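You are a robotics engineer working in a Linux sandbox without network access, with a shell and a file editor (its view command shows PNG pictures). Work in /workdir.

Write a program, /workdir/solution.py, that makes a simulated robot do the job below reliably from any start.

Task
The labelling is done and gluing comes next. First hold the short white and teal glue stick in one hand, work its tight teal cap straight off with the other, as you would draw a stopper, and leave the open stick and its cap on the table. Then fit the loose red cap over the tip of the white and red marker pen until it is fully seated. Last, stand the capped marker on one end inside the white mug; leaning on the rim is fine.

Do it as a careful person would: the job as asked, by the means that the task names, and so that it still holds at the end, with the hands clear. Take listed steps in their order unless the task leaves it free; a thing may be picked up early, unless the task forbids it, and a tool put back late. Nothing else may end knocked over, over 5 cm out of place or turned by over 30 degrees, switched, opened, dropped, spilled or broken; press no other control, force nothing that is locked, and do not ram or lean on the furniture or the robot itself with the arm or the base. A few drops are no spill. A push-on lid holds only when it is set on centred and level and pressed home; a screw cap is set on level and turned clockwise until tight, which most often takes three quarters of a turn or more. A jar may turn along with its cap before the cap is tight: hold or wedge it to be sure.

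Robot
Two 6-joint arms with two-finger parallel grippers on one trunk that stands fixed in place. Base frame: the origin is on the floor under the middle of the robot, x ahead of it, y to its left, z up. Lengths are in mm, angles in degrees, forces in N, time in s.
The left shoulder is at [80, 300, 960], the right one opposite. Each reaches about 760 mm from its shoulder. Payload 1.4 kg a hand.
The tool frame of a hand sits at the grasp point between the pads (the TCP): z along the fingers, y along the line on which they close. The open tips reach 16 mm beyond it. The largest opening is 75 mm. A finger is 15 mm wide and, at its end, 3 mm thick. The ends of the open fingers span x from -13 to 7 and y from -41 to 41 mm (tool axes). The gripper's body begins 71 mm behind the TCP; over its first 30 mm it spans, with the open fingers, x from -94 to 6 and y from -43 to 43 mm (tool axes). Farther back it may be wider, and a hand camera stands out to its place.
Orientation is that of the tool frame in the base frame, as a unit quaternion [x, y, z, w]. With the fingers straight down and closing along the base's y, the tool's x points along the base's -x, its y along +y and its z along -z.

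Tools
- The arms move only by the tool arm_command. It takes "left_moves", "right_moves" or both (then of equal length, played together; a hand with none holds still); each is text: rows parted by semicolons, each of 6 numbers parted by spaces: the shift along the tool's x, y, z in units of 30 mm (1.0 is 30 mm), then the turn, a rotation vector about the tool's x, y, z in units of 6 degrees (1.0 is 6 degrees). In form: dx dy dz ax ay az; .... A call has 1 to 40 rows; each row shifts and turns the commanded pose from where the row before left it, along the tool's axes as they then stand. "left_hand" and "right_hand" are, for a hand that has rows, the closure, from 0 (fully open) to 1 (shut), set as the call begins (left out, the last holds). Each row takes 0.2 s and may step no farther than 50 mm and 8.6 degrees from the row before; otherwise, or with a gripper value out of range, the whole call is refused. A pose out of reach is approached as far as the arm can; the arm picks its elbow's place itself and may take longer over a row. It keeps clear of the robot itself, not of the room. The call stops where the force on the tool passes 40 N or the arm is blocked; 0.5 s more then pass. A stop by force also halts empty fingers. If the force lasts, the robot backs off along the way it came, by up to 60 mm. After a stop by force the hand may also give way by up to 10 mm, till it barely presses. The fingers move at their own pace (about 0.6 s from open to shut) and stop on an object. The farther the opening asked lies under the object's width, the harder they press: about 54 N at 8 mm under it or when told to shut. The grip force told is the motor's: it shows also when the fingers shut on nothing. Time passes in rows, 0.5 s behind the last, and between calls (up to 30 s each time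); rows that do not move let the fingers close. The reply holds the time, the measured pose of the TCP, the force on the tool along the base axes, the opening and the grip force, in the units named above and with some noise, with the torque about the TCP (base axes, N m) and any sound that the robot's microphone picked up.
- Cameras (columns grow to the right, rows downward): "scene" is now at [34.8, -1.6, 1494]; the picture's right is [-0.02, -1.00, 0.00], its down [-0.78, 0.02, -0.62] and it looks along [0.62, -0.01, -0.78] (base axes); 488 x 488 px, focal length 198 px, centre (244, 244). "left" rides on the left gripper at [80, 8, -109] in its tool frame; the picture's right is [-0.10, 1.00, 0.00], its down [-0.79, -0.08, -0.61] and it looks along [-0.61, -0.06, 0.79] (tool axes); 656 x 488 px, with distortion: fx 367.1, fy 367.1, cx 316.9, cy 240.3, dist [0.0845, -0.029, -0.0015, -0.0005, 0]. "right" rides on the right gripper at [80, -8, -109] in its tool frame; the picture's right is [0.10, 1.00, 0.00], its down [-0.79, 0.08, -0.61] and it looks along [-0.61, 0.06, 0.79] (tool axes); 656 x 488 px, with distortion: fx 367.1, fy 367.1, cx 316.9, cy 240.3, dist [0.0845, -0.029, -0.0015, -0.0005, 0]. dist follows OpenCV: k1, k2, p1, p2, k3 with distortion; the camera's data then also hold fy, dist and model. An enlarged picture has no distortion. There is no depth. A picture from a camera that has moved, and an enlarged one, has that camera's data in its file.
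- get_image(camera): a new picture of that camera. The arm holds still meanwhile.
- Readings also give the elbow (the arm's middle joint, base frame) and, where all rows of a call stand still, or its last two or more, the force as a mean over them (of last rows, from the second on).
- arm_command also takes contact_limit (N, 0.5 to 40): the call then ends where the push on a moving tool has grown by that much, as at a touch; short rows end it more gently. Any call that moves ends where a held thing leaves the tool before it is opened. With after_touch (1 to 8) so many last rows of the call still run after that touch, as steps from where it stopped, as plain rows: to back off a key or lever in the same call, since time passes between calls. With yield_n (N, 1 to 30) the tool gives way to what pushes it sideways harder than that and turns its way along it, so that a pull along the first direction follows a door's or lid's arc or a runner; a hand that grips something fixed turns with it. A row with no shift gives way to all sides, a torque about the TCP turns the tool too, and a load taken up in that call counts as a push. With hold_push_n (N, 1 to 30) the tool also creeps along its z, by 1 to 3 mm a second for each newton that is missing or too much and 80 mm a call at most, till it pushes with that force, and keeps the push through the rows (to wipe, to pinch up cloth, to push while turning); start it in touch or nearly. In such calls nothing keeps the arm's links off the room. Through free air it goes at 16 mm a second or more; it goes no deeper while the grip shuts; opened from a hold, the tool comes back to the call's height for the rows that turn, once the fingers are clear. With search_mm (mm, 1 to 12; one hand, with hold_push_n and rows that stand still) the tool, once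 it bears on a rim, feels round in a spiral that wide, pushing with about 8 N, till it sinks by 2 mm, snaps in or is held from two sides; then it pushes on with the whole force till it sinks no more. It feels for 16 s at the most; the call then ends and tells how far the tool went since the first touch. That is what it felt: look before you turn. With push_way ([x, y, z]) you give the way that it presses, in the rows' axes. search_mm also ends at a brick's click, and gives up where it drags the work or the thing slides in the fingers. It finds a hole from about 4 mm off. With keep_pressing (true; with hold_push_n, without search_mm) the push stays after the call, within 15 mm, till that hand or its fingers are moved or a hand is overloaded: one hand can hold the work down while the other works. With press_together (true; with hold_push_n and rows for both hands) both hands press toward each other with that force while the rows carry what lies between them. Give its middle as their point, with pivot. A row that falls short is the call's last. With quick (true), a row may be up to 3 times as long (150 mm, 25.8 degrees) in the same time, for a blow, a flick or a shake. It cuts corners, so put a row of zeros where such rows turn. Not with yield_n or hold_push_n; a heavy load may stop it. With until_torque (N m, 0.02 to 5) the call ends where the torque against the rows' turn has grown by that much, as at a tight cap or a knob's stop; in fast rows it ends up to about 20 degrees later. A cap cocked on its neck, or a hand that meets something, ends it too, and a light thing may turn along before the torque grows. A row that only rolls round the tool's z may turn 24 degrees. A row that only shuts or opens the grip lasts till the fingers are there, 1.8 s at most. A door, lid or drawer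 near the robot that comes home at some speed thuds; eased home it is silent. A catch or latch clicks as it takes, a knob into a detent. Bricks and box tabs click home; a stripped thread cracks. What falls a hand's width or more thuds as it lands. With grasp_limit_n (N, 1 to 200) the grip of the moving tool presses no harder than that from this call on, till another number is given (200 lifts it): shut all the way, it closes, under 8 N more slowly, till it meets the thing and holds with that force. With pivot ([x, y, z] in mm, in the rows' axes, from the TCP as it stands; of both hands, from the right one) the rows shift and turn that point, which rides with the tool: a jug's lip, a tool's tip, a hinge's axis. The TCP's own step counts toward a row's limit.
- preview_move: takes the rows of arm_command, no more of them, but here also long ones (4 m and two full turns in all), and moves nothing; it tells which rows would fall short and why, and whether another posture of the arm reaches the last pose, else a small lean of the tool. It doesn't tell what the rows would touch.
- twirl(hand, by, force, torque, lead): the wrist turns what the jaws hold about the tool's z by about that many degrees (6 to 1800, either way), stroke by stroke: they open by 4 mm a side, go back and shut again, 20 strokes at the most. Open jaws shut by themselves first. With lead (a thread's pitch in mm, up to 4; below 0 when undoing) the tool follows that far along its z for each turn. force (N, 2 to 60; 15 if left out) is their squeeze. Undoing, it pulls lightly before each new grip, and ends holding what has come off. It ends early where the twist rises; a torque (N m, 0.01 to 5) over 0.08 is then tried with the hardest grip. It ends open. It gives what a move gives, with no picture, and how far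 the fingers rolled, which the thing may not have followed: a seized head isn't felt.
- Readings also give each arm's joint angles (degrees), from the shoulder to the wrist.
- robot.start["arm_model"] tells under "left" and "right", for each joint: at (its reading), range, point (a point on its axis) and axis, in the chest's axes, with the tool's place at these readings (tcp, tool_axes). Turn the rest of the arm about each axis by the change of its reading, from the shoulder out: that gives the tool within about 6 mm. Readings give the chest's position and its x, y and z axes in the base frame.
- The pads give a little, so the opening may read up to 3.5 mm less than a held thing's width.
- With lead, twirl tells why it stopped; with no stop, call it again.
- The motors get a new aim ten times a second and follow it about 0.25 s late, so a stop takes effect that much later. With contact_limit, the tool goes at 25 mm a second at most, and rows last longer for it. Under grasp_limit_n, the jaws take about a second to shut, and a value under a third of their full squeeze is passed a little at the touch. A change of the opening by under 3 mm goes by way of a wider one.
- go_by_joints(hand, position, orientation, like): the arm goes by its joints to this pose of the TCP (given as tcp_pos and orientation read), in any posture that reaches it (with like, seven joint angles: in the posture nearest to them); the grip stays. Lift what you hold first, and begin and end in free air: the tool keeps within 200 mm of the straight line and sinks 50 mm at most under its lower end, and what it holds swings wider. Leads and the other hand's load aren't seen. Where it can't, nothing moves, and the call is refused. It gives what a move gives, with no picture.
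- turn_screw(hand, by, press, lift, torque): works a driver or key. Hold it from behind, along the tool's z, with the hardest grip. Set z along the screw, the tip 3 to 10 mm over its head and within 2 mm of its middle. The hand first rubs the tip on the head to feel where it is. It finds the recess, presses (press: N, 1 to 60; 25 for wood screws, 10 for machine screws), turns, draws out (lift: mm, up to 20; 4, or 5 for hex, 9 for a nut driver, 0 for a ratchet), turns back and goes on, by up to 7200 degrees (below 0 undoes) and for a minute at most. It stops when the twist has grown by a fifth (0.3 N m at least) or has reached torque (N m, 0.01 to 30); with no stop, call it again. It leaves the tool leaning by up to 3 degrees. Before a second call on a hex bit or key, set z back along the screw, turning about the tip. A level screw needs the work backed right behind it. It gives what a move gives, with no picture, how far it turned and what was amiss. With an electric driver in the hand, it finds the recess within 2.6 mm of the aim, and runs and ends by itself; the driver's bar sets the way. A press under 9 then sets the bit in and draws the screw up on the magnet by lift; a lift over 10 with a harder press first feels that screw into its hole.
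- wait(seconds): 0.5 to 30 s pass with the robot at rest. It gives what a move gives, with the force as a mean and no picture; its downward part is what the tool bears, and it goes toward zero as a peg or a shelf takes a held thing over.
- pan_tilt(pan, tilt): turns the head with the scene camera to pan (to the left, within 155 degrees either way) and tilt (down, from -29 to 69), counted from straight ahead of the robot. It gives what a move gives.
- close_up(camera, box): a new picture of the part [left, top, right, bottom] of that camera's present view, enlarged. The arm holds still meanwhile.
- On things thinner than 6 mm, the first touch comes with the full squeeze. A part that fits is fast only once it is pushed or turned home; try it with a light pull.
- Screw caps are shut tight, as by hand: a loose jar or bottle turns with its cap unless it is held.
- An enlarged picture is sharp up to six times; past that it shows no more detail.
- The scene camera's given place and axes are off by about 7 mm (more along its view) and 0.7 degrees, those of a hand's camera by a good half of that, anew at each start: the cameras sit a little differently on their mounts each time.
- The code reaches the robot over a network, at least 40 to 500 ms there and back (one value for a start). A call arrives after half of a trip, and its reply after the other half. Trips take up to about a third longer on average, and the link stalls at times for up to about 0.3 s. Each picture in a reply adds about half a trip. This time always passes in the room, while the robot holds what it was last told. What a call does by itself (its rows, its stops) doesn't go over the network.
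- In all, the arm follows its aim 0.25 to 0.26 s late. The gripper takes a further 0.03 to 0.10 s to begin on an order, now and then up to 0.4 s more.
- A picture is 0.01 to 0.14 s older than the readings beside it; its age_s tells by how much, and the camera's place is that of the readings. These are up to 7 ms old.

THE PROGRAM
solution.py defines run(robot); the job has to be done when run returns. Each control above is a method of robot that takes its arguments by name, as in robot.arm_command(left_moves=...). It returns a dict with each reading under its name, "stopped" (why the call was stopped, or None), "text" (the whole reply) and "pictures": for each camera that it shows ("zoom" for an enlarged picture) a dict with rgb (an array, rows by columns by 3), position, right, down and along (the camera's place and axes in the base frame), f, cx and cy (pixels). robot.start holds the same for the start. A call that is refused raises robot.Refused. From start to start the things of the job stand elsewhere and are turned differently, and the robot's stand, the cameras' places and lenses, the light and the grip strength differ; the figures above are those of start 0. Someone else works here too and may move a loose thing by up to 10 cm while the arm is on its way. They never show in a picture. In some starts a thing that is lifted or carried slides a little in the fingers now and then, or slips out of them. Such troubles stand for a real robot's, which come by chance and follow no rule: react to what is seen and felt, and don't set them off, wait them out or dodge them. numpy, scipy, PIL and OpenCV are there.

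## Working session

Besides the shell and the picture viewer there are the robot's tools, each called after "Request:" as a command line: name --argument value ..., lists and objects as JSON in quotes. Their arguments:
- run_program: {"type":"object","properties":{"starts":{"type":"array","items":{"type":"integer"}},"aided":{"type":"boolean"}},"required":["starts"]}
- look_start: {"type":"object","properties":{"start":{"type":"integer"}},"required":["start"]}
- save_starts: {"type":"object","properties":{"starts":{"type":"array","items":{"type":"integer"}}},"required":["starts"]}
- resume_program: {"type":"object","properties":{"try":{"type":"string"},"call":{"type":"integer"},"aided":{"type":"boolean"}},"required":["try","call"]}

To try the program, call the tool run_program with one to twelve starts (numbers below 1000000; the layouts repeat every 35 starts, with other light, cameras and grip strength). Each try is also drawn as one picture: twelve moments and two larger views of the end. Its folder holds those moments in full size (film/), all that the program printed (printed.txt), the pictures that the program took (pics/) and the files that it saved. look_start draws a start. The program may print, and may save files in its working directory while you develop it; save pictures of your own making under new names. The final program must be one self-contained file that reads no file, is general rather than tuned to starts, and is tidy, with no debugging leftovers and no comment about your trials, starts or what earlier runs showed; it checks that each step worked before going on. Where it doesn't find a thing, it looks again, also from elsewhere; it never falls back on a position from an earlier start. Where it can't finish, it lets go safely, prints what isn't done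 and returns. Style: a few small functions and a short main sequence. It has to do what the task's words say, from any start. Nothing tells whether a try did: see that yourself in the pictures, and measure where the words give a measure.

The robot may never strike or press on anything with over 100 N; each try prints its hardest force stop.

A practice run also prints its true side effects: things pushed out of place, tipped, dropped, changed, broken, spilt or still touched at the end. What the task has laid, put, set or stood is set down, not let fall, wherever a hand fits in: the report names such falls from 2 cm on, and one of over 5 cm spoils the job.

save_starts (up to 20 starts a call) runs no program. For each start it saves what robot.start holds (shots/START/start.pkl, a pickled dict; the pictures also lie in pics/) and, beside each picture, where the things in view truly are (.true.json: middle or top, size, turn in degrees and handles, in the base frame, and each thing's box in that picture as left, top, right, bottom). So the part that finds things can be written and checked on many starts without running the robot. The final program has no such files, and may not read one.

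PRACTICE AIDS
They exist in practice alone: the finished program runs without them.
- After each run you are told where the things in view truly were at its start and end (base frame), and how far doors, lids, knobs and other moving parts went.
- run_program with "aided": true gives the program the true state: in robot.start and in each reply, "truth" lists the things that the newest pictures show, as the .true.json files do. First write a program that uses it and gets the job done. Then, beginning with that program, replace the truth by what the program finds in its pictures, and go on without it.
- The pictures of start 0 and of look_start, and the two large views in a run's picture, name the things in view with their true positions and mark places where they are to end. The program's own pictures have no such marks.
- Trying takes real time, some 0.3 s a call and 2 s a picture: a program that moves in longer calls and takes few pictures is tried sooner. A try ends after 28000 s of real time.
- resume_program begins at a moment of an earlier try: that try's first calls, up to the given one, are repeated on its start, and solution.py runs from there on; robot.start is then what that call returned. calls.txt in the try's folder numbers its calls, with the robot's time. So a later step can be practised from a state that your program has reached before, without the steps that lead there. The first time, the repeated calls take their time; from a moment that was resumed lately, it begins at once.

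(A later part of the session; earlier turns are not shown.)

View /workdir/v/m.png

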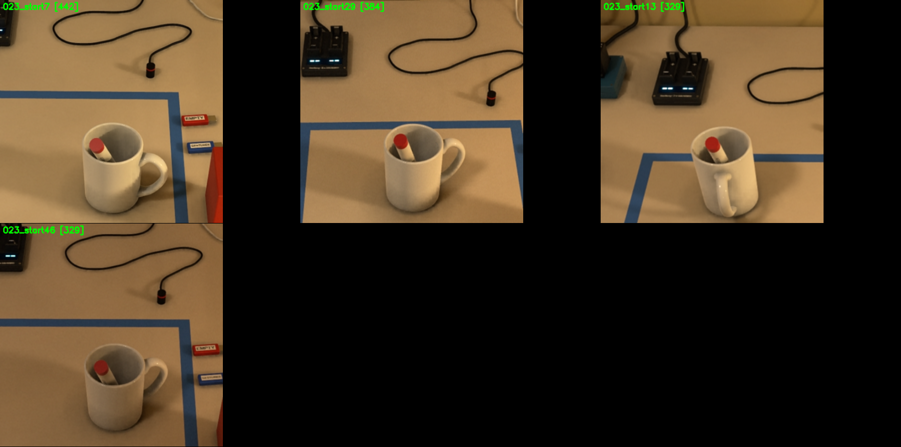

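```bash
cd /workdir && wc -l src/* && cat src/a_geo.py src/b_vis.py
```

```text
  144 src/a_geo.py
  227 src/b_vis.py
  137 src/c_hand.py
  212 src/d_bench.py
  236 src/e_job.py
  956 total
"""Open the glue stick, cap the marker and stand it in the mug.

The scene camera finds the things, the hand cameras guide each grasp, and every
step is checked before the next begins. Lengths are in mm, angles in degrees.
"""
from itertools import count, product
from typing import NamedTuple

import cv2
import numpy as np
from numpy.linalg import norm
from scipy.spatial import cKDTree
from scipy.spatial.transform import Rotation
from scipy.stats import siegelslopes

X, Y, Z = np.eye(3)
CIRCLE = np.array([[np.cos(angle), np.sin(angle), 0] for angle in np.radians(range(0, 360, 10))])
TABLE, WORK_HEIGHT, TRAVEL_HEIGHT = 750, 860, 875
OPEN = 45
SLANT = 7
SHORT = 50
SHOULDER, NECK, NIB = 98.4, 117, 17
FACING = {1: np.array([0.82, 0, -0.57]), -1: np.array([-0.21, 0, -0.98])}
MUG_RADIUS, MUG_HEIGHT, MUG_DEPTH = 40.2, 95, 87


class Shape(NamedTuple):
    """A round thing. Its place for the fingers and its parts (from, to, radius, coloured) count from one end."""
    name: str
    colour: str
    hand: str
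    hold: float
    parts: tuple


BARREL = ((0, 9, 8.16, True), (9, 98.4, 8.5, False))
MARKER = Shape("marker", "red", "left", 25, BARREL + ((98.4, NECK, 6.12, True), (NECK, NECK + NIB, 1.85, True)))
CAPPED_MARKER = Shape("capped marker", "red", "left", 25, BARREL + ((98.4, 140.4, 8.1, True),))
RED_CAP = Shape("red cap", "red", "right", 11, ((0, 42, 8.1, True),))
GLUE_CAP = Shape("glue cap", "teal", "right", 11, ((0, 27.8, 9.85, True),))
GLUE = Shape("glue stick", "teal", "right", 11, GLUE_CAP.parts + ((27.8, 79.4, 10.3, False), (79.4, 88, 9.85, True)))
OPEN_GLUE = Shape("open glue stick", "teal", "left", 25, ((0, 8.6, 9.85, True), (8.6, 60.2, 10.3, False),
                                                          (60.2, 72, 8.5, True), (72, 82, 7.5, False)))

# Outline of an open finger as its own camera sees it (tool frame).
FINGER_OUTLINE = np.array([[4.9, 45.2, -11.2], [6.2, 39.85, 13.7], [4.5, 37.9, 15.4],
                           [-4.4, 37.4, 13.7], [-19.3, 37.6, -1.1]])
# Balls that cover a hand with half-open fingers and its camera: x, y, z, radius (tool frame).
HAND_BALLS = np.array([[-4, 26, 3, 12], [-4, -26, 3, 12], [-25, 25, -40, 25], [-25, -25, -40, 25],
                       [-44, 0, -105, 55], [-44, 0, -170, 50], [80, 0, -115, 32]])


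class Trouble(Exception):
    """A step did not work out."""


# ---------------------------------------------------------------- geometry

def unit(v):
    return v / (norm(v, axis=-1, keepdims=True) + 1e-12)


def across(v, axis):
    """The part of v that is square to a unit axis."""
    return v - axis * (v @ axis)


def turn(vector):
    return Rotation.from_rotvec(vector, degrees=True).as_matrix()


def turn_between(a, b):
    return Rotation.from_matrix(b @ a.T).as_rotvec(degrees=True)


class Pose(NamedTuple):
    p: np.ndarray
    R: np.ndarray

    def moved(self, shift, spin=(0, 0, 0), lever=0 * Z):
        """Shifted, and turned about the point at the end of `lever`."""
        return Pose(self.p + shift + lever - turn(spin) @ lever, turn(spin) @ self.R)

    def toward(self, other, share):
        return self.moved((other.p - self.p) * share, turn_between(self.R, other.R) * share)


class Rod(NamedTuple):
    """Where a round thing is: its held end and the direction to its other end."""
    shape: Shape
    end: np.ndarray
    axis: np.ndarray

    @property
    def length(self):
        return self.shape.parts[-1][1]

    @property
    def radius(self):
        return self.shape.parts[0][2]

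    @property
    def middle(self):
        return self.at(self.length / 2)

    @property
    def tip(self):
        return self.at(self.length)

    def at(self, distance):
        return self.end + self.axis * distance

    def moved(self, shift):
        return self._replace(end=self.end + shift)

    def in_tool(self, pose):
        return Rod(self.shape, (self.end - pose.p) @ pose.R, self.axis @ pose.R)

    def in_base(self, pose):
        return Rod(self.shape, pose.p + pose.R @ self.end, pose.R @ self.axis)


def tool_axes(axis, tilt, facing=-Z):
    """Tool axes for holding a rod: fingers along `facing`, then leant toward the rod's axis by `tilt`."""
    fingers = unit(across(facing, axis))
    return np.column_stack([axis, np.cross(fingers, axis), fingers]) @ turn(Y * tilt)


def reach_margin(side, pose):
    """How far a pose lies inside an arm's reach and joint ranges (mm or degrees, whichever is least)."""
    wrist = pose.p - pose.R @ [44, 0, 166.3] - [60, 300 * side, 960]
    out = unit(across(wrist, Z))
    normal, fingers = np.cross(Z, out), pose.R[:, 2]
    link = unit(across(fingers, normal))
    far, high = (wrist - 74 * link) @ out - 20, (wrist - 74 * link) @ Z
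    bend = np.arccos(np.clip((far ** 2 + high ** 2 - 264 ** 2 - 252 ** 2) / (2 * 264 * 252), -1, 1))
    shoulder = np.degrees(np.arctan2(far, high) - np.arctan2(252 * np.sin(bend), 264 + 252 * np.cos(bend)))
    elbow = np.degrees(bend) + 13.75
    pitch = np.degrees(np.arctan2(link @ out, link @ Z)) % 360 - shoulder - elbow
    yaw = np.degrees(np.arcsin(fingers @ normal))
    roll = np.degrees(np.arccos(np.clip(np.cross(normal, link) @ pose.R[:, 0], -1, 1)))
    return min(516 - np.hypot(far, high), 118 - shoulder, 165 - elbow, 82 - abs(pitch), 88 - abs(yaw), 118 - roll)


# ---------------------------------------------------------------- seeing

def sample(image, points):
    points = points.astype(np.float32)
    return cv2.remap(image, points[..., 0], points[..., 1], cv2.INTER_LINEAR)


class View:
    """A picture without distortion, with its camera's place."""

    def __init__(self, reply):
        picture, = reply["pictures"].values()
        self.f, self.centre = picture["f"], np.array([picture["cx"], picture["cy"]])
        self.eye = np.array(picture["position"], float)
        self.axes = np.column_stack([picture["right"], picture["down"], picture["along"]])
        rgb = np.ascontiguousarray(picture["rgb"], np.float32)
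        valid = np.ones(rgb.shape[:2], np.float32)
        if "dist" in picture:
            lens = np.array([[self.f, 0, picture["cx"]], [0, picture["fy"], picture["cy"]], [0, 0, 1]])
            rgb, valid = (cv2.undistort(image, lens, np.array(picture["dist"], float)) for image in (rgb, valid))
        self.rgb = cv2.GaussianBlur(rgb, (0, 0), 0.7)
        self.valid = cv2.erode(valid, np.ones((11, 11)), borderValue=0)
        red, green, blue = np.log(self.rgb + 6).transpose(2, 0, 1)
        self.redness = redness = red - green - np.clip(np.median(red - green), 0.1, 0.45)
        blueness = blue - green - np.clip(np.median(blue - green), -0.6, -0.2)
        odd = (np.hypot(redness, blueness) > 0.35) | (green < np.median(green) - 0.9)
        self.masks = {"red": np.float32(redness > 0.45), "teal": np.float32((redness < -0.52) & (blueness < 0.3)),
                      "not table": np.float32(odd)}

    def depth(self, points):
        return (points - self.eye) @ self.axes[:, 2]

    def project(self, points):
        local = (points - self.eye) @ self.axes
        return self.centre + self.f * local[..., :2] / local[..., 2:]

    def ray(self, pixels):
        return (pixels - self.centre) / self.f @ self.axes[:, :2].T + self.axes[:, 2]

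    def at_height(self, pixels, height):
        ray = self.ray(pixels)
        return self.eye + ray * (height - self.eye[2]) / ray[..., 2:]

    def normals(self, points, tangents):
        """Directions in the picture that are square to the edges through these points."""
        return unit(self.project(points + 0.1 * tangents) - self.project(points)) @ [[0, 1], [-1, 0]]

    def shows(self, pixels):
        return sample(self.valid, pixels[None])[0] > 0.99

    def patches(self, colour):
        contours, _ = cv2.findContours(np.uint8(self.masks[colour]), cv2.RETR_EXTERNAL, cv2.CHAIN_APPROX_NONE)
        return [contour[:, 0].astype(float) for contour in contours if cv2.contourArea(contour) > 15]

    def edges(self, colour):
        """Edge points of the patches of one colour, to a fraction of a pixel, and their outward normals."""
        patches = self.patches(colour)
        points = np.vstack(patches)
        normals = unit(np.vstack([np.roll(p, -2, 0) - np.roll(p, 2, 0) for p in patches])) @ [[0, 1], [-1, 0]]
        steps = np.arange(-3, 3.1, 0.5)
        change = np.diff(sample(self.rgb, points[:, None] + steps[:, None] * normals[:, None]), axis=1)
        weight = (4 * (change @ [1, -1.35, 0]) ** 2 + (change ** 2).sum(2)) ** 1.5 + 1e-9
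        points += normals * (weight @ (steps[1:] - 0.25) / weight.sum(1))[:, None]
        shown = self.shows(points)
        return points[shown], normals[shown]

    def contrast(self, points, tangents, blur, channel):
        """How fast the brightness changes across the edges through these points."""
        light = cv2.GaussianBlur(np.log(self.rgb[..., channel] + 10), (0, 0), blur)
        slope = sample(np.dstack(np.gradient(light)[::-1]), self.project(points))
        return (slope * self.normals(points, tangents)).sum(-1)


def outline(view, rod, step=0.8):
    """The visible edges of a rod's coloured parts: points, their pixels and their outward normals."""
    sight = view.eye - rod.end
    front = unit(across(sight, rod.axis))
    flank = np.cross(rod.axis, front)
    parts = ((0, 0, 0, False),) + rod.shape.parts + ((0, 0, 0, False),)
    edges = []
    for before, (start, stop, radius, coloured), after in zip(parts, parts[1:], parts[2:]):
        if not coloured:
            continue
        half = np.arccos(min(radius / (sight @ front), 0.9))
        for sign, where, (_, _, next_radius, next_coloured) in ((-1, start, before), (1, stop, after)):
            out = front * np.cos(half) + sign * flank * np.sin(half)
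            edges.append((rod.at(np.arange(start + step / 2, stop, step)[:, None]) + radius * out, out, rod.axis))
            faces_us = sign * (sight @ rod.axis - where) > 0
            ring = max(radius, next_radius) if faces_us else radius
            arc = (half, 2 * np.pi - half) if faces_us and next_radius < radius - 2 else (-half, half)
            angle = np.arange(*arc, step / ring)
            aside = np.abs(np.sin(angle)) * ring
            angle = angle[(aside <= radius) & (aside >= next_radius * next_coloured), None]
            edges.append((rod.at(where) + ring * (front * np.cos(angle) + flank * np.sin(angle)),
                          sign * rod.axis, flank * np.cos(angle) - front * np.sin(angle)))
    points, outward, tangents = np.concatenate([np.broadcast_arrays(*edge) for edge in edges], axis=1)
    pixels, normals = view.project(points), view.normals(points, tangents)
    normals *= np.sign(((view.project(points + 0.1 * outward) - pixels) * normals).sum(1))[:, None]
    return points, pixels, normals


def slide(view, rod):
    """Shift a rod a little across the view to where its outline encloses its colour best."""
    _, pixels, normals = outline(view, rod, 2)
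    scale = view.f / view.depth(rod.middle)
    shifts = np.mgrid[-14:15:2, -14:15:2].reshape(2, -1).T
    pixels = pixels + scale * shifts[:, None]
    mask = view.masks[rod.shape.colour]
    score = sum(sample(mask, pixels - normals * scale * width) - sample(mask, pixels + normals * scale * width)
                for width in (1.5, 4)).mean(1)
    return score.max(), rod.moved(view.axes[:, :2] @ shifts[score.argmax()])


def fit(view, rod, play, swing):
    """Fit a rod to the picture's edges, trusting the guess to `play` mm and `swing` degrees.

    Returns the share of its outline that lies on edges, and the fitted rod."""
    seen, seen_normals = view.edges(rod.shape.colour)
    if len(seen) < 10:
        return 0, rod
    guess = rod
    trust = np.diag(np.r_[np.ones(3) / play, np.ones(3) / np.radians(swing)] ** 2)
    for slack in np.r_[np.geomspace(4 * view.f / view.depth(rod.middle), 0.7, 10), 0.7, 0.7]:
        points, pixels, normals = outline(view, rod)
        near = 2 + slack
        apart, pair = cKDTree(np.c_[pixels, near * normals]).query(np.c_[seen, near * seen_normals])
        miss = ((seen - pixels[pair]) * normals[pair]).sum(1)
        local = (points[pair] - view.eye) @ view.axes
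        slope = np.c_[normals[pair], -(normals[pair] * local[:, :2]).sum(1) / local[:, 2]]
        slope = slope * view.f / local[:, 2:] @ view.axes.T
        slope = np.c_[slope, np.cross(points[pair] - rod.middle, slope)]
        weight = 0.1 * (apart < 3 * near) / (slack * (1 + (miss / slack) ** 2)) ** 2
        back = np.r_[guess.middle - rod.middle, np.cross(rod.axis, guess.axis)]
        change = np.linalg.solve(slope.T * weight @ slope + trust, slope.T * weight @ miss + trust @ back)
        axis = turn(np.degrees(change[3:])) @ rod.axis
        rod = Rod(rod.shape, rod.middle + change[:3] - axis * rod.length / 2, axis)
    shown = view.shows(pixels)
    found = cKDTree(np.c_[seen, 2 * seen_normals]).query(np.c_[pixels, 2 * normals])[0] < 2
    return (found & shown).sum() / max(shown.sum(), 60), rod


def best_fit(view, guesses, play, swing, least):
    likely = sorted((slide(view, rod) for rod in guesses), key=lambda pair: -pair[0])[:5]
    share, rod = max((fit(view, rod, play, swing) for _, rod in likely), key=lambda pair: pair[0], default=(0, None))
    return rod if share >= least else None


def spot(view, *expected, within=30, least=0.3):
    """The rod as the picture shows it near where it is expected, or None."""
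    guesses, shape = [], expected[0].shape
    for rod, patch, (start, stop, _, coloured) in product(expected, view.patches(shape.colour), shape.parts):
        part = rod.at((start + stop) / 2)
        shift = view.eye + view.ray(patch.mean(0)) * view.depth(part) - part
        if coloured and norm(shift) < within:
            guesses.append(rod.moved(shift))
    return best_fit(view, [*expected, *guesses], 15, 5, least) if view.patches(shape.colour) else None


def on_table(view, shape):
    """The thing wherever it lies or stands on the table in this picture, or None."""
    model = Rod(shape, np.zeros(3), X)
    lying = [Rod(shape, Z * model.radius, turn(Z * yaw) @ X) for yaw in np.arange(0, 360, 7.5)]
    standing = [Rod(shape, Z * model.length, -Z)] * (model.length < SHORT)
    guesses = []
    for patch in view.patches(shape.colour):
        if 12 < norm(np.ptp(view.at_height(patch, TABLE), axis=0)) < 130:
            for rod, (start, stop, _, _) in product(standing + lying, shape.parts[::2]):
                part = rod.at((start + stop) / 2)
                guesses.append(rod.moved(view.at_height(patch.mean(0), TABLE + part[2]) - part))
    return best_fit(view, guesses, 6, 3, 0.7)


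def joint(view, cap):
    """How the marker's neck lies to the cap's mouth, from the width and middle of the red along the cap's line.

    Returns the direction that the picture measures in, the offset and kink that way, and the gap."""
    side = unit(np.cross(cap.tip - view.eye, cap.axis))
    along, aside = np.arange(-45, 85, 0.5), np.arange(-45, 45, 0.1)
    red = sample(view.redness, view.project(cap.at(cap.length + along[:, None, None]) + aside[:, None] * side)) > 0.4
    _, labels, boxes, _ = cv2.connectedComponentsWithStats(np.uint8(red))
    red &= ((boxes[:, 0] > 0) & (boxes[:, 0] + boxes[:, 2] < len(aside)) & (boxes[:, 4] > 1000))[labels]
    first, last = aside[red.argmax(1)], aside[::-1][red[:, ::-1].argmax(1)]
    width, middle = (last - first) * red.any(1), (first + last) / 2
    wide = np.flatnonzero(width > 0.89 * np.sort(width)[-10])
    rim = max(np.split(wide, np.flatnonzero(np.diff(wide) > 3) + 1), key=len)
    if len(rim) < 10:
        raise Trouble("the red cap is not in sight")
    tip = np.flatnonzero((width > 2) & (along > along[rim[-1]] + 2))[:80]
    neck = tip[width[tip] > 0.68 * np.median(width[rim])]
    gap = along[max(neck, default=rim[-1])] - along[rim[-1]] - (NECK - SHOULDER)
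    lines = [siegelslopes(middle[rows], along[rows] - along[rim[-1]] - max(gap, 0))
             for rows in (rim[-44:-2], tip[:-4] if len(tip) > 14 else rim[-44:-2])]
    kink, offset = np.subtract(lines[1][:2], lines[0][:2])
    return side, offset, kink, gap


def mug_rim(view, near, within):
    """The middle of the mug's rim, which shows as a bright ring over a round foot, or None."""
    best = np.array([*near[:2], TABLE + MUG_HEIGHT])
    blur = 0.9 * view.f / view.depth(best)
    for step, span in ((3, within), (0.7, 5)):
        steps = np.arange(-span, span + 0.1, step)
        rims = best + np.array(list(product(steps, steps, [0])))[:, None]
        edges = (view.contrast(rims + CIRCLE * radius - Z * depth, np.cross(Z, CIRCLE), blur, 2)
                 for radius, depth in ((MUG_RADIUS - 5, 0), (MUG_RADIUS, 0), (MUG_RADIUS - 3, MUG_HEIGHT - 6)))
        inner, outer, foot = (edge / (np.abs(edge) + 0.01) for edge in edges)
        score = inner.mean(1) - outer.mean(1) - 0.5 * foot[:, CIRCLE[:, 0] < 0].mean(1)
        best = rims[score.argmax(), 0]
    return best if score.max() > 1.15 else None


def camera_shift(view, pose):
    """How far a hand's camera sits from its given place (tool axes), judged by the open fingers."""
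    points, tangents = [], []
    for side in (1, -1):
        corners = FINGER_OUTLINE * [1, side, 1]
        for a, b, number in zip(corners, corners[1:], (12, 4, 6, 8)):
            points += [a + (b - a) * (i + 0.5) / number for i in range(number)]
            tangents += [side * unit(b - a)] * number
    best = np.zeros(3)
    for step, span, blur in ((1.25, 12, 1.8), (0.25, 6, 1)):
        shifts = best + step * np.array(list(product(range(-span, span + 1), repeat=3)))
        edge = view.contrast(pose.p + (points - shifts[:, None]) @ pose.R.T, tangents @ pose.R.T, blur, 0)
        best = shifts[(edge / np.sqrt(np.abs(edge) + 0.005)).mean(1).argmax()]
    return best
```

```bash
cd /workdir && cat src/c_hand.py src/d_bench.py
```

```text
# ---------------------------------------------------------------- moving

class Hand:
    """One arm: its measured pose, the pose that it is told to hold (aim) and what it carries (load)."""

    def __init__(self, robot, name, side):
        self.robot, self.name, self.side = robot, name, side
        self.heard = ""
        self.read(robot.wait(seconds=0.5))
        self.aim = self.pose
        self.mount = self.load = None

    def read(self, reply):
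        self.pose = Pose(np.array(reply[self.name + "_tcp_pos"], float),
                         Rotation.from_quat(reply[self.name + "_orientation"]).as_matrix())
        self.gap = reply[self.name + "_finger_gap"]
        self.heard += str(reply.get("heard") or "")

    @property
    def held(self):
        return self.load.in_base(self.pose)

    def outward(self, point):
        return unit(across(point - [60, 300 * self.side, 0], Z))

    def placing(self, rod, facing=-Z):
        """The pose that brings the load to where this rod is, with the fingers toward `facing`."""
        R = tool_axes(rod.axis, 0, facing) @ tool_axes(self.load.axis, 0, Z).T
        return Pose(rod.end - R @ self.load.end, R)

    def look(self):
        self.read(self.robot.wait(seconds=0.5))
        view = View(self.robot.get_image(camera=self.name))
        p, R = self.pose
        if self.mount is None:
            self.mount = Pose((view.eye - p) @ R + camera_shift(view, self.pose), R.T @ view.axes)
        view.eye, view.axes = p + R @ self.mount.p, R @ self.mount.R
        return view

    def check_load(self):
        """Make sure that the load is still there, and see how a long one has slid or swung in the fingers."""
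        shape, end, axis = self.load
        if abs(self.gap - 2 * self.load.radius) > 4:
            raise Trouble(f"the {self.name} hand does not hold the {shape.name}")
        if self.load.length > SHORT:
            view = self.look()
            swung = [Rod(shape, turn(Y * angle) @ across(end, Y), turn(Y * angle) @ unit(across(axis, Y)))
                     for angle in (0, -12, 12, -24, 24)]
            rod = spot(view, *(rod.in_base(self.pose) for rod in swung), within=20)
            self.load = rod.in_tool(self.pose) if rod else self.load

    def grip(self, gap, force=200):
        self.read(self.robot.arm_command(**{self.name + "_moves": "; ".join(["0 0 0 0 0 0"] * 5),
                                            self.name + "_hand": 1 - gap / 75}, grasp_limit_n=force))

    def release(self):
        self.grip(min(self.gap + 5, OPEN))
        self.grip(OPEN)
        self.load = None

    def go(self, pose, step=30):
        move({self: pose}, step)

    def nudge(self, pose):
        """Move by what is missing to a pose, keeping the lead that the soft joints need."""
        self.go(self.aim.moved(pose.p - self.pose.p, turn_between(self.pose.R, pose.R)), 10)

    def settle(self, pose, tries=3):
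        for _ in range(tries):
            if norm(pose.p - self.pose.p) > 1.5 or norm(turn_between(self.pose.R, pose.R)) > 1.5:
                self.nudge(pose)

    def steer(self, point, shift, spin):
        """Shift a point that rides with the tool, and turn about it, creeping on until the sticky joints follow."""
        lever, goal = (point - self.pose.p) @ self.pose.R, Pose(point, self.pose.R).moved(shift, spin)
        for _ in range(15):
            point = self.pose.p + self.pose.R @ lever
            miss, twist = goal.p - point, turn_between(self.pose.R, goal.R)
            if norm(miss) < 0.7 and norm(twist) < 1.5:
                return
            self.go(self.aim.moved(np.clip(miss, -6, 6), twist * (norm(twist) > 1.2), self.aim.R @ lever))

    def lower(self, lag):
        """Lower the load until it rests on something, which shows when the arm falls behind by `lag`."""
        lags = []
        while not lags or lags[-1] < min(lags[-6:]) + lag:
            if len(lags) > 20:
                raise Trouble(f"the {self.load.shape.name} met nothing to rest on")
            self.go(self.aim.moved(-Z * 4))
            lags.append(self.pose.p[2] - self.aim.p[2])
        self.go(self.aim.moved(Z * lag))


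def play(paths):
    """Run one hand or both through lists of poses, in one call. Tells whether all were within reach."""
    moves = {}
    for hand, path in paths.items():
        rows = [np.r_[(b.p - a.p) @ a.R / 30, turn_between(a.R, b.R) @ a.R / 6]
                for a, b in zip([hand.aim] + path, path + path[-1:])]
        moves[hand.name + "_moves"] = "; ".join(" ".join(f"{value:.5f}" for value in row) for row in rows)
    reply = hand.robot.arm_command(**moves)
    reached = not any("out of reach" in key for key in reply)
    for hand, path in paths.items():
        hand.read(reply)
        hand.aim = path[-1] if reached and not reply["stopped"] else hand.pose
    for hand in paths:
        if hand.load and hand.gap < 5:
            lost, hand.load = hand.load, None
            raise Trouble(f"the {lost.shape.name} slipped out of the {hand.name} hand")
    if reply["stopped"]:
        raise Trouble(f"a move ended early: {reply['stopped']}")
    return reached


def move(goals, step=30):
    """Take one hand or both straight to their goals, `step` mm a row. Tells whether they were within reach."""
    rows = max(max(norm(goal.p - hand.aim.p) / step, norm(turn_between(hand.aim.R, goal.R)) / 6)
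               for hand, goal in goals.items())
    shares = np.linspace(0, 1, int(min(rows + 1.999, 40)))[1:]
    paths = {hand: [hand.aim.toward(goal, share) for share in shares] for hand, goal in goals.items()}
    return play(paths) if len(shares) else True


def travel(goals):
    """Take one hand or both to their goals, above all that stands on the table."""
    def raised(hand, pose):
        lowest = min(pose.p[2] - 20, hand.load.in_base(pose).tip[2] if hand.load else np.inf)
        up = Z * max(TRAVEL_HEIGHT - lowest, 0)
        options = [pose.moved(up - hand.outward(pose.p) * back) for back in (0, 20, 40, 60)]
        return max(options, key=lambda option: min(reach_margin(hand.side, option), 3))

    if not (move({hand: raised(hand, hand.aim) for hand in goals}, 20)
            and move({hand: raised(hand, goal) for hand, goal in goals.items()})
            and move(goals, 20)):
        raise Trouble("a hand did not get to where it was sent")


# ---------------------------------------------------------------- the table

class Bench:
    """The robot at the table, with its latest overview of what is there."""

    def __init__(self, robot):
        self.robot = robot
        self.hands = self.left, self.right = Hand(robot, "left", 1), Hand(robot, "right", -1)
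        robot.pan_tilt(pan=0, tilt=55)
        self.scene = View(robot.get_image(camera="scene"))
        self.homes, self.laid = {}, set()

    def prepare(self):
        """Find where the hands' cameras sit, over the bare table, and half close the fingers."""
        travel({hand: Pose(np.array([330, 420 * hand.side, 930]), tool_axes(-X, 0)) for hand in self.hands})
        for hand in self.hands:
            hand.look()
            hand.grip(OPEN)

    def zoom(self, point, half):
        size = min(half * self.scene.f / self.scene.depth(point), 200)
        middle = np.clip(self.scene.project(point), size, len(self.scene.rgb) - size)
        return View(self.robot.close_up(camera="scene", box=[int(v) for v in np.r_[middle - size, middle + size]]))

    def park(self):
        travel({hand: Pose(np.array([440, 390 * hand.side, 920]), tool_axes(-Y * hand.side, 25, turn(Y * -25) @ -Z))
                for hand in self.hands})

    def survey(self):
        """With the hands aside, map the covered part of the table and what stands up from it."""
        self.park()
        view = self.overview = self.zoom(np.array([570, 0, TABLE]), 340)
        self.mug = mug_rim(view, (700, 50), 250)
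        grid = np.mgrid[200:900:6, -450:450:6, TABLE:TABLE + 1].T[0]
        pixels = view.project(grid)
        covered = [grid[sample((1 - view.masks["not table"]) * view.valid, pixels) < 0.5]]
        solid, standing = [np.zeros(3)], True
        for height in range(5, 100, 10):
            standing &= sample(view.masks["red"] + view.masks["teal"], view.project(grid + Z * height)) > 0.5
            solid.append(grid[standing] + Z * height)
        if self.mug is not None:
            covered += [self.mug - Z * MUG_HEIGHT + CIRCLE * radius for radius in (30, 70)]
            solid += [self.mug - Z * depth + CIRCLE * radius for depth, radius in ((0, 40), (20, 65), (50, 70), (80, 55))]
        self.covered, self.solid = cKDTree(np.vstack(covered)), cKDTree(np.vstack(solid))

    def views(self):
        """Pictures of the table: the overview, then closer ones, then from the hands."""
        self.survey()
        yield self.overview
        for x, y in product((400, 700), (0, 250, -250)):
            yield self.zoom(np.array([x, y, TABLE]), 190)
        for hand in self.hands:
            travel({hand: Pose(np.array([500, 200 * hand.side, 940]), tool_axes(-X, 0))})
            yield hand.look()
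            yield self.zoom(np.array([500, 480 * hand.side, TABLE]), 230)

    def find(self, shape):
        for view in self.views():
            rod = on_table(view, shape)
            if rod:
                rod = on_table(self.zoom(rod.middle, 110), shape) or rod
                self.homes.setdefault(shape, rod.middle)
                along = np.clip((self.solid.data - rod.end) @ rod.axis, 0, rod.length)
                self.solid = cKDTree(self.solid.data[norm(self.solid.data - rod.at(along[:, None]), axis=1) > 35])
                return rod
        raise Trouble(f"the {shape.name} is nowhere to be seen")

    def find_mug(self):
        for view in self.views():
            rim = mug_rim(view, (700, 50), 330) if self.mug is None else self.mug
            if rim is not None:
                return rim
        raise Trouble("the mug is nowhere to be seen")

    def room(self, rod):
        """How much bare table lies round a rod's place."""
        return self.covered.query([[x, y, TABLE] for x, y, _ in (rod.end, rod.middle, rod.tip)])[0].min()

    def ease(self, hand, pose):
        """How well a pose lies within reach and clear of other things; below zero it does not."""
        gaps = self.solid.query(pose.p + HAND_BALLS[:, :3] @ pose.R.T)[0] - HAND_BALLS[:, 3]
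        return min(reach_margin(hand.side, pose), gaps.min() / 3)


# ---------------------------------------------------------------- taking and laying down

def stands(rod):
    return rod.axis[2] < -0.7


def end_grasp(rod, facing=-Z, tilt=30):
    """The hold near a rod's end that leaves its other end free to work on."""
    depth = 0 if stands(rod) else 6.5
    return Pose(rod.at(rod.shape.hold) - unit(across(facing, rod.axis)) * depth,
                tool_axes(rod.axis, tilt, facing))


def working_grasps(hand, rod):
    if stands(rod):
        return [end_grasp(rod._replace(axis=-Z), turn(Z * yaw) @ hand.outward(rod.end), tilt)
                for tilt, yaw in product((48, 54), (0, 20, -20, 40, -40))]
    return [end_grasp(rod).moved(0, Z * skew) for skew in (0, 6, -6, 12, -12)]


def plain_grasps(hand, rod):
    if stands(rod):
        return working_grasps(hand, rod)
    return [Pose(rod.at(rod.length * share) + Z * 8, tool_axes(rod.axis * way, tilt))
            for share, tilt, way in product((0.45, 0.25, 0.65), (0, 20, -20), (1, -1))]


def easiest(bench, hands, rod, grasps):
    """The first grasp that is easy enough, or else the easiest: its ease, hand and pose."""
    options = [(min(bench.ease(hand, pose), bench.ease(hand, pose.moved(Z * 75)), 4), hand, pose)
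               for hand in hands for pose in grasps(hand, rod)]
    return max(options, key=lambda option: option[0])


def close_in(hand, rod, grasp, back):
    """From 75 mm `back` of a grasp, go in by the hand's camera and take hold."""
    wanted = rod.in_tool(grasp)
    where = -wanted.end @ wanted.axis
    for distance, within in ((35, 50), (8, 15), (0, 10)):
        seen = spot(hand.look(), rod, within=within)
        if not seen or norm(seen.middle - rod.middle) > within or seen.axis @ rod.axis < 0.96:
            raise Trouble(f"the {rod.shape.name} is not where it was")
        spin = 0 * Z if stands(rod) else np.degrees(np.cross(grasp.R @ wanted.axis, seen.axis))
        rod, grasp = seen, grasp.moved(0, spin)
        grasp = grasp.moved(rod.at(where) - wanted.in_base(grasp).at(where))
        hand.settle(grasp.moved(back * distance), 3 if distance else 2)
    miss = grasp.p - hand.pose.p
    if norm(across(miss, back)) > 6 or abs(miss @ back) > 11:
        raise Trouble(f"the {hand.name} hand does not get at the {rod.shape.name}")
    hand.grip(0, force=7)
    hand.grip(0)
    hand.load = wanted
    hand.check_load()


def take(hand, rod, grasp):
    travel({hand: grasp.moved(Z * 75)})
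    close_in(hand, rod, grasp, Z)
    hand.go(hand.aim.moved(Z * 60), 12)
    hand.check_load()


def shift_elsewhere(bench, rod):
    """Pick a thing up with a hand that gets at it, a free one if possible, and lay it where it should be."""
    ease, hand, grasp = easiest(bench, sorted(bench.hands, key=lambda hand: bool(hand.load)), rod, plain_grasps)
    if ease < -2:
        raise Trouble(f"no hand gets at the {rod.shape.name}")
    if hand.load:
        lay_down(bench, hand)
    take(hand, rod, grasp)
    lay_down(bench, hand)


def fetch(bench, shape):
    """Get a thing into its hand by its end. If it lies badly for that, lay it somewhere better first."""
    hand = getattr(bench, shape.hand)
    for holder in bench.hands:
        if holder.load and holder.load.shape is shape:
            if holder is hand and hand.load.axis[0] > 0.45 and hand.load.end @ hand.load.axis > -shape.hold - 9:
                return
            lay_down(bench, holder)
    for _ in range(3):
        rod = bench.find(shape)
        ease, _, grasp = easiest(bench, [hand], rod, working_grasps)
        if ease >= 1:
            return take(hand, rod, grasp)
        shift_elsewhere(bench, rod)
    raise Trouble(f"the {hand.name} hand does not get at the {shape.name}")


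def free_place(bench, hand):
    """The pose that sets a hand's load on bare table: the glue's parts where it lay, other things within easy reach."""
    load, options = hand.load, []
    owner = getattr(bench, load.shape.hand)
    keep = load.shape.colour == GLUE.colour
    near = bench.homes[GLUE] if keep else (400, 120 * owner.side, TABLE)
    tilt = np.degrees(np.arcsin(load.axis[2]))
    for x, y, yaw in product(range(260, 620, 20), range(-340, 350, 20), (0, 45, 90)):
        point = np.array([x, y, TABLE])
        if load.length < SHORT and tilt > 42:
            rod = Rod(load.shape, point + Z * load.length, -Z)
            pose, regrasp = hand.placing(rod, hand.outward(point)), end_grasp(rod, owner.outward(point), 48)
        else:
            axis = turn(Z * (180 + (90 - yaw) * owner.side)) @ turn(Y * max(tilt - 38, 0)) @ X
            rod = Rod(load.shape, point + Z * load.radius - (axis + Z * axis[2]) * load.length / 2, axis)
            pose, regrasp = hand.placing(rod), end_grasp(rod)
        ease = min((bench.room(rod) - 35) / 2, bench.ease(hand, pose), bench.ease(owner, regrasp), 7)
        options.append((ease - (norm(point - near) / 100) ** 2 - yaw / (4 if keep else 20), pose))
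    return max(options, key=lambda option: option[0])[1]


def lay_down(bench, hand):
    bench.survey()
    hand.check_load()
    travel({hand: free_place(bench, hand).moved(Z * 28)})
    hand.check_load()
    hand.lower(8)
    bench.laid.add(hand.load.shape)
    hand.release()
    hand.go(hand.aim.moved(Z * 60), 12)


def empty_hands(bench):
    for hand in bench.hands:
        if hand.load:
            lay_down(bench, hand)
```

```bash
cd /workdir && cat src/e_job.py; cat build.sh; cat dev/dbg.py
```

```text
# ---------------------------------------------------------------- working with both hands

def meeting_poses(bench, facing, left_pose):
    """Where the hands work face to face, with room to adjust and no red behind them in the scene camera's view.

    The right fingers point toward `facing`; left_pose gives the left hand's pose for the right one's rod."""
    left, right = bench.hands
    options = []
    for x, y in product(range(370, 520, 20), range(-210, -60, 20)):
        rod = Rod(right.load.shape, np.array([x, y, WORK_HEIGHT]), Y)
        poses = {right: right.placing(rod, facing), left: left_pose(rod)}
        ease = min(bench.ease(hand, poses[hand].moved(Y * hand.side * back, Z * spin))
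                   for hand, back, spin in product(poses, (-15, 55), (-7, 7)))
        behind = bench.overview.project(rod.end + np.mgrid[-35:36:5, -70:120:5, 0:1].T[0])
        red_behind = sample(bench.overview.masks["red"], behind).mean()
        options.append((min(ease, 8) - 400 * red_behind - abs(x - 470) / 100, poses))
    return max(options, key=lambda option: option[0])[1]


def strain(lined_up, way, sound, steps):
    """Press the hands together (or pull them apart) ever harder, keeping them in line.

    Tells whether the parts gave way, with the sound or by a long way."""
    start = {hand: hand.pose.p for hand in lined_up}
    for hand in lined_up:
        hand.heard = ""
    for _ in range(steps):
        drift = across(sum(hand.pose.p - pose.p for hand, pose in lined_up.items()) / 2, way)
        reached = move({hand: hand.aim.moved(-3 * hand.side * way - drift, 1.3 * turn_between(hand.pose.R, pose.R))
                        for hand, pose in lined_up.items()}, 3)
        if sound in hand.heard or sum(hand.side * way @ (start[hand] - hand.pose.p) for hand in lined_up) > 45:
            return True
        if not reached:
            break
    return False


def open_glue(bench):
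    left, right = bench.hands
    fetch(bench, GLUE)

    def body(glue):
        return Rod(OPEN_GLUE, glue.tip, -glue.axis)

    poses = meeting_poses(bench, FACING[-1], lambda glue: end_grasp(body(glue), FACING[1]))
    travel({right: poses[right], left: poses[left].moved(Y * 120 - FACING[1] * 75)})
    right.check_load()
    grasp = end_grasp(body(right.held), FACING[1])
    left.go(grasp.moved(-FACING[1] * 75), 20)
    close_in(left, right.held, grasp, -FACING[1])
    if not strain({hand: hand.pose for hand in bench.hands}, -right.held.axis, "pop", 32):
        raise Trouble("the glue cap did not come off")
    left.load, right.load = body(left.load), right.load._replace(shape=GLUE_CAP)


def put_away_glue(bench):
    """Set both parts of the glue stick down; one that has slipped out of the fingers is picked up for that."""
    empty_hands(bench)
    for shape in (OPEN_GLUE, GLUE_CAP):
        if shape not in bench.laid:
            shift_elsewhere(bench, bench.find(shape))


def misfit(bench):
    """How the marker's neck lies to the cap's mouth, from two cameras: offset, turn and gap."""
    views = bench.right.look(), bench.zoom(bench.right.held.at(60), 120)
    cap = bench.right.held
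    sides, offsets, kinks, gaps = zip(*(joint(view, cap) for view in views))
    offset, kink = (np.linalg.solve([*sides, cap.axis], [*values, 0]) for values in (offsets, kinks))
    return offset, np.degrees(np.cross(cap.axis, kink)), gaps[1]


def enter_neck(bench):
    """Guide the cap over the nib and on to the marker's neck.

    The cap comes aslant and a little to one side, so that the neck's edge dips into its mouth.
    Sliding it across then centres the two, and it is straightened as it goes on."""
    (left, right), near = bench.hands, False
    for _ in range(25):
        offset, spin, gap = misfit(bench)
        if gap < -5:
            if near:
                return
            raise Trouble("the marker's tip is not in sight")
        offset, spin, near = offset + X * 1.8, spin + Z * SLANT, gap < NIB
        if not near and norm(spin) > 10:
            spin /= 2
            left.go(left.aim.moved(0, -spin, left.held.at(NECK) - left.pose.p))
        axis, mouth = turn(spin) @ right.held.axis, right.held.at(right.load.length + max(gap, 0))
        if not near and max(norm(offset), norm(spin)) > 3:
            right.steer(mouth, offset + axis * (gap - NIB - 6), spin)
        elif gap > 5 or norm(offset) > 1 or norm(spin) > 3:
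            right.steer(mouth, offset + axis * (gap - 1), spin)
        else:
            stages = [(0, 0, 0), (gap + 9, 0, 0), (gap + 11, 9, 0), (gap + 17, 5, SLANT), (gap + 22, 3, SLANT)]
            play({right: [right.aim.moved(axis * push - X * sweep, -Z * straighten, mouth - right.pose.p)
                          for a, b in zip(stages, stages[1:]) for push, sweep, straighten in np.linspace(a, b, 8)]})
    raise Trouble("the cap does not go over the marker's neck")


def cap_marker(bench):
    left, right = bench.hands
    fetch(bench, RED_CAP)
    fetch(bench, MARKER)
    if not right.load:
        fetch(bench, RED_CAP)
    poses = meeting_poses(bench, -Z, lambda cap: left.placing(Rod(MARKER, cap.tip + Y * NECK, -Y), FACING[1]))
    travel({right: poses[right].moved(-Y * 55), left: poses[left].moved(Y * 60)})
    for hand in bench.hands:
        hand.check_load()
    cap = right.held
    left.go(left.placing(Rod(MARKER, cap.tip + Y * (NECK + 55), -Y), FACING[1]), 10)
    press_cap_on(bench)


def press_cap_on(bench):
    left, right = bench.hands
    enter_neck(bench)
    left.read(bench.robot.wait(seconds=0.5))
    lined_up = {hand: hand.pose for hand in bench.hands}
    snapped = strain(lined_up, right.held.axis, "snap", 20)
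    move({hand: Pose(hand.pose.p, pose.R) for hand, pose in lined_up.items()}, 5)
    if not snapped or misfit(bench)[2] > -15:
        raise Trouble("the red cap did not snap home")
    left.load = left.load._replace(shape=CAPPED_MARKER)
    right.release()
    right.go(right.aim.moved(-right.pose.R[:, 2] * 70), 12)


# ---------------------------------------------------------------- the mug

def over_mug(hand, rim):
    """The most upright pose that holds the marker, cap down, over the mug and from which it can be lowered in."""
    options = []
    for lean, yaw in product(range(0, 30, 3), (0, -15, 15)):
        facing = turn(Z * yaw) @ hand.outward(rim)
        axis = unit(facing * np.tan(np.radians(lean)) - Z)
        pose = hand.placing(Rod(CAPPED_MARKER, rim + Z * 40 - axis * hand.load.length, axis), facing)
        inside = pose.moved(across(axis, Z) * MUG_DEPTH / 2 - Z * (MUG_DEPTH + 40))
        options.append((min(reach_margin(hand.side, pose), reach_margin(hand.side, inside), 12), pose))
    return max(options, key=lambda option: option[0])[1]


def lower_into_mug(bench, hand, rim):
    """Lead the marker's tip through the middle of the rim and down on to the mug's floor."""
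    view = bench.zoom(rim + Z * 50, 140)
    rim, marker = mug_rim(view, rim, 15), spot(view, hand.held, within=60)
    if rim is None or not marker:
        raise Trouble("the marker does not show over the mug")
    error = marker.tip - hand.held.tip
    for step in count():
        tip = hand.held.tip + error
        depth = rim[2] - tip[2]
        if depth > MUG_DEPTH - 32:
            break
        if step > 25 or hand.pose.p[2] - hand.aim.p[2] > 32:
            raise Trouble("the marker does not go down into the mug")
        miss = across(rim + hand.held.axis * max(depth, 0) * 0.8 - tip, Z)
        hand.go(hand.aim.moved(0.8 * miss - Z * 12 * (depth > 0 or norm(miss) < 6)), 6)
    hand.lower(12)
    seen = mug_rim(bench.zoom(rim, 200), rim, 110)
    if seen is not None and norm(seen - rim) > 30:
        raise Trouble("the mug is not where it was")


def stand_in_mug(bench):
    hand = bench.left
    fetch(bench, CAPPED_MARKER)
    rim = bench.find_mug()
    hand.check_load()
    pose = over_mug(hand, rim)
    hand.go(hand.aim.moved(Z * max(pose.p[2] - hand.aim.p[2], 0)))
    hand.go(pose)
    hand.check_load()
    lower_into_mug(bench, hand, rim)
    hand.release()
    hand.go(hand.aim.moved(-hand.pose.R[:, 2] * 100), 10)
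    rim = bench.find_mug()
    view = bench.zoom(rim + Z * 50, 140)
    ends = [view.at_height(patch, TABLE + 135) - rim for patch in view.patches("red")]
    if not any(norm(end[:, :2], axis=1).max() < 85 for end in ends):
        raise Trouble("the marker does not show in the mug")


# ---------------------------------------------------------------- the job

STEPS = (("get the hands ready", Bench.prepare),
         ("open the glue stick", open_glue),
         ("leave the glue stick and its cap on the table", put_away_glue),
         ("cap the marker", cap_marker),
         ("stand the marker in the mug", stand_in_mug))


def recover(bench):
    """After trouble: end any strain, open the hands that hold nothing of their own, and draw them apart."""
    left, right = bench.hands
    reply = bench.robot.wait(seconds=1)
    for hand in bench.hands:
        hand.read(reply)
    move({hand: hand.pose for hand in bench.hands}, 5)
    for hand in bench.hands:
        if not hand.load or abs(hand.gap - 2 * hand.load.radius) > 4:
            hand.release()
    if left.load and right.load and left.load.shape is right.load.shape:
        left.release()
    if norm(left.pose.p - right.pose.p) < 180:
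        move({hand: hand.aim.moved(Y * hand.side * 50) for hand in bench.hands}, 4)
    for hand in bench.hands:
        hand.aim = hand.pose


def works(bench, step):
    try:
        step(bench)
    except (Trouble, bench.robot.Refused) as trouble:
        print("Trouble:", trouble)
        return False
    return True


def attempt(bench, step, tries=6):
    for _ in range(tries):
        if works(bench, step):
            return True
        works(bench, recover)
    return False


def run(robot):
    bench = Bench(robot)
    for index, (_, step) in enumerate(STEPS):
        if not attempt(bench, step):
            attempt(bench, empty_hands)
            print("Not done:", "; ".join(words for words, _ in STEPS[index:]))
            return
    print("Done.")
#!/bin/sh
cd /workdir; cat src/[a-e]_*.py "$@" > solution.py; python -m py_compile solution.py; rm -rf __pycache__

# ================= development only
import pickle, time, sys, traceback
np.set_printoptions(precision=2, suppress=True, linewidth=220)
LOGF=open('trace.txt','w'); REPL=[]; VIEWS=[]; TRUTH={}
def log(*a): print(f'[{len(REPL)}]',*a,file=LOGF,flush=True)
STATES=[]; HANDS={}
def state():
    return {n:dict(aim=[v.tolist() for v in h.aim],mount=h.mount and [v.tolist() for v in h.mount],load=h.load and [h.load.shape.name,h.load.end.tolist(),h.load.axis.tolist()]) for n,h in HANDS.items()}
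_hi=Hand.__init__
def _hinit(s,*a): _hi(s,*a); HANDS[s.name]=s
Hand.__init__=_hinit
QUIET=[0]
_st=Hand.steer
def _steer(s,point,shift,*a):
    n=len(REPL); lever=(point-s.pose.p)@s.pose.R; QUIET[0]=1
    try: return _st(s,point,shift,*a)
    finally: QUIET[0]=0; log('   STEER',shift,'calls',len(REPL)-n,'left',point+shift-s.pose.p-s.pose.R@lever,'lead',s.aim.p-s.pose.p,'L',REPL[-1][2]['left_tcp_pos'])
Hand.steer=_steer
class Spy:
    def __init__(s,r): s._r=r; s.Refused=r.Refused; s.start=r.start; TRUTH.update({t['name']:t for t in r.start.get('truth',[])})
    def __getattr__(s,n):
        f=getattr(s._r,n)
        def call(**kw):
            STATES.append(state()); r=f(**kw); REPL.append((n,kw,{k:v for k,v in r.items() if k!='pictures'}))
            TRUTH.update({t['name']:dict(t,call=len(REPL)) for t in r.get('truth',[])})
            extra={k:v for k,v in r.items() if not k.startswith(('left_','right_','chest','head','left joints','right joints')) and k not in('text','pictures','truth','clock') and v is not None}
            if extra and n in('arm_command','wait'): log('   EXTRA',extra)
            return r
        return call
def true(*names):
    for n in names:
        t=TRUTH.get(n)
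        if t: log('      TRUE',n,t['centre'],'yaw',t['yaw'],'tilt',t['tilt'],t['foot_top_z'],'@',t.get('call'))
_play=play
def play(paths,**o):
    try: return _play(paths,**o)
    finally:
        r=REPL[-1][2]; who='<'.join([f.name for f in traceback.extract_stack()[-2:-8:-1] if f.name not in('go','move','run','wrapper','<module>') and f.name[0]!='_'][:3])
        for h,g in ({} if QUIET[0] else paths).items():
            g=g[-1]; log(' mv',h.name[0],who,'at',h.pose.p.round(1).tolist(),'lead',(g.p-h.pose.p).round(1).tolist(),turn_between(h.pose.R,g.R).round(1).tolist(),'F',r.get(h.name+'_wrist_force'),'gap',h.gap,'marg %.0f'%reach_margin(h.side,g))
_best=best_fit; _fit=fit; SH=[]
def fit(*a):
    r=_fit(*a); SH.append(r); return r
def best_fit(view,guesses,play,swing,least):
    SH.clear(); r=_best(view,guesses,play,swing,least)
    if SH:
        s,q=max(SH,key=lambda x:x[0]); log('   fit',q.shape.name,'share %.2f'%s,'OK' if r else 'REJECT','end',q.end,'axis',q.axis.round(3).tolist())
        VIEWS.append((view.call,view.eye,view.axes,tuple(q.shape),q.end,q.axis,s))
    return r
def _wrap(name,after=()):
    f=globals()[name]
    def wrapper(*a,**k):
        r=f(*a,**k); log('  ',name.upper(),r if not isinstance(r,dict) else [v.p for v in r.values()]); true(*after); return r
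    globals()[name]=wrapper
_mf=misfit
def misfit(b):
    r=_mf(b); log('   MISFIT off',r[0],'spin',r[1],'gap %.1f'%r[2]); true('marker pen','marker pen cap'); return r
0; _wrap('mug_rim',('marker pen cap','mug')); _wrap('meeting_poses'); _wrap('strain')
_cl=Hand.check_load
def _check(s): _cl(s); log('   LOAD',s.name,s.load.shape.name,s.load.end,s.load.axis,'gap',s.gap,'held mid',s.held.middle)
Hand.check_load=_check
_print=print
def print(*a,**k):
    if 'file' not in k: log('PRINT',*a); a=(f'[{len(REPL)}]',)+a
    _print(*a,**k)
_vi=View.__init__
def _init(s,reply): _vi(s,reply); s.call=len(REPL)
View.__init__=_init
_run=run
def run(robot):
    t=time.time()
    try: _run(Spy(robot))
    except Exception: log(traceback.format_exc()); print('CRASH',traceback.format_exc()[-300:])
    finally:
        pickle.dump((REPL,VIEWS),open('log.pkl','wb')); pickle.dump(STATES,open('states.pkl','wb')); log('real %.0f s'%(time.time()-t))
```

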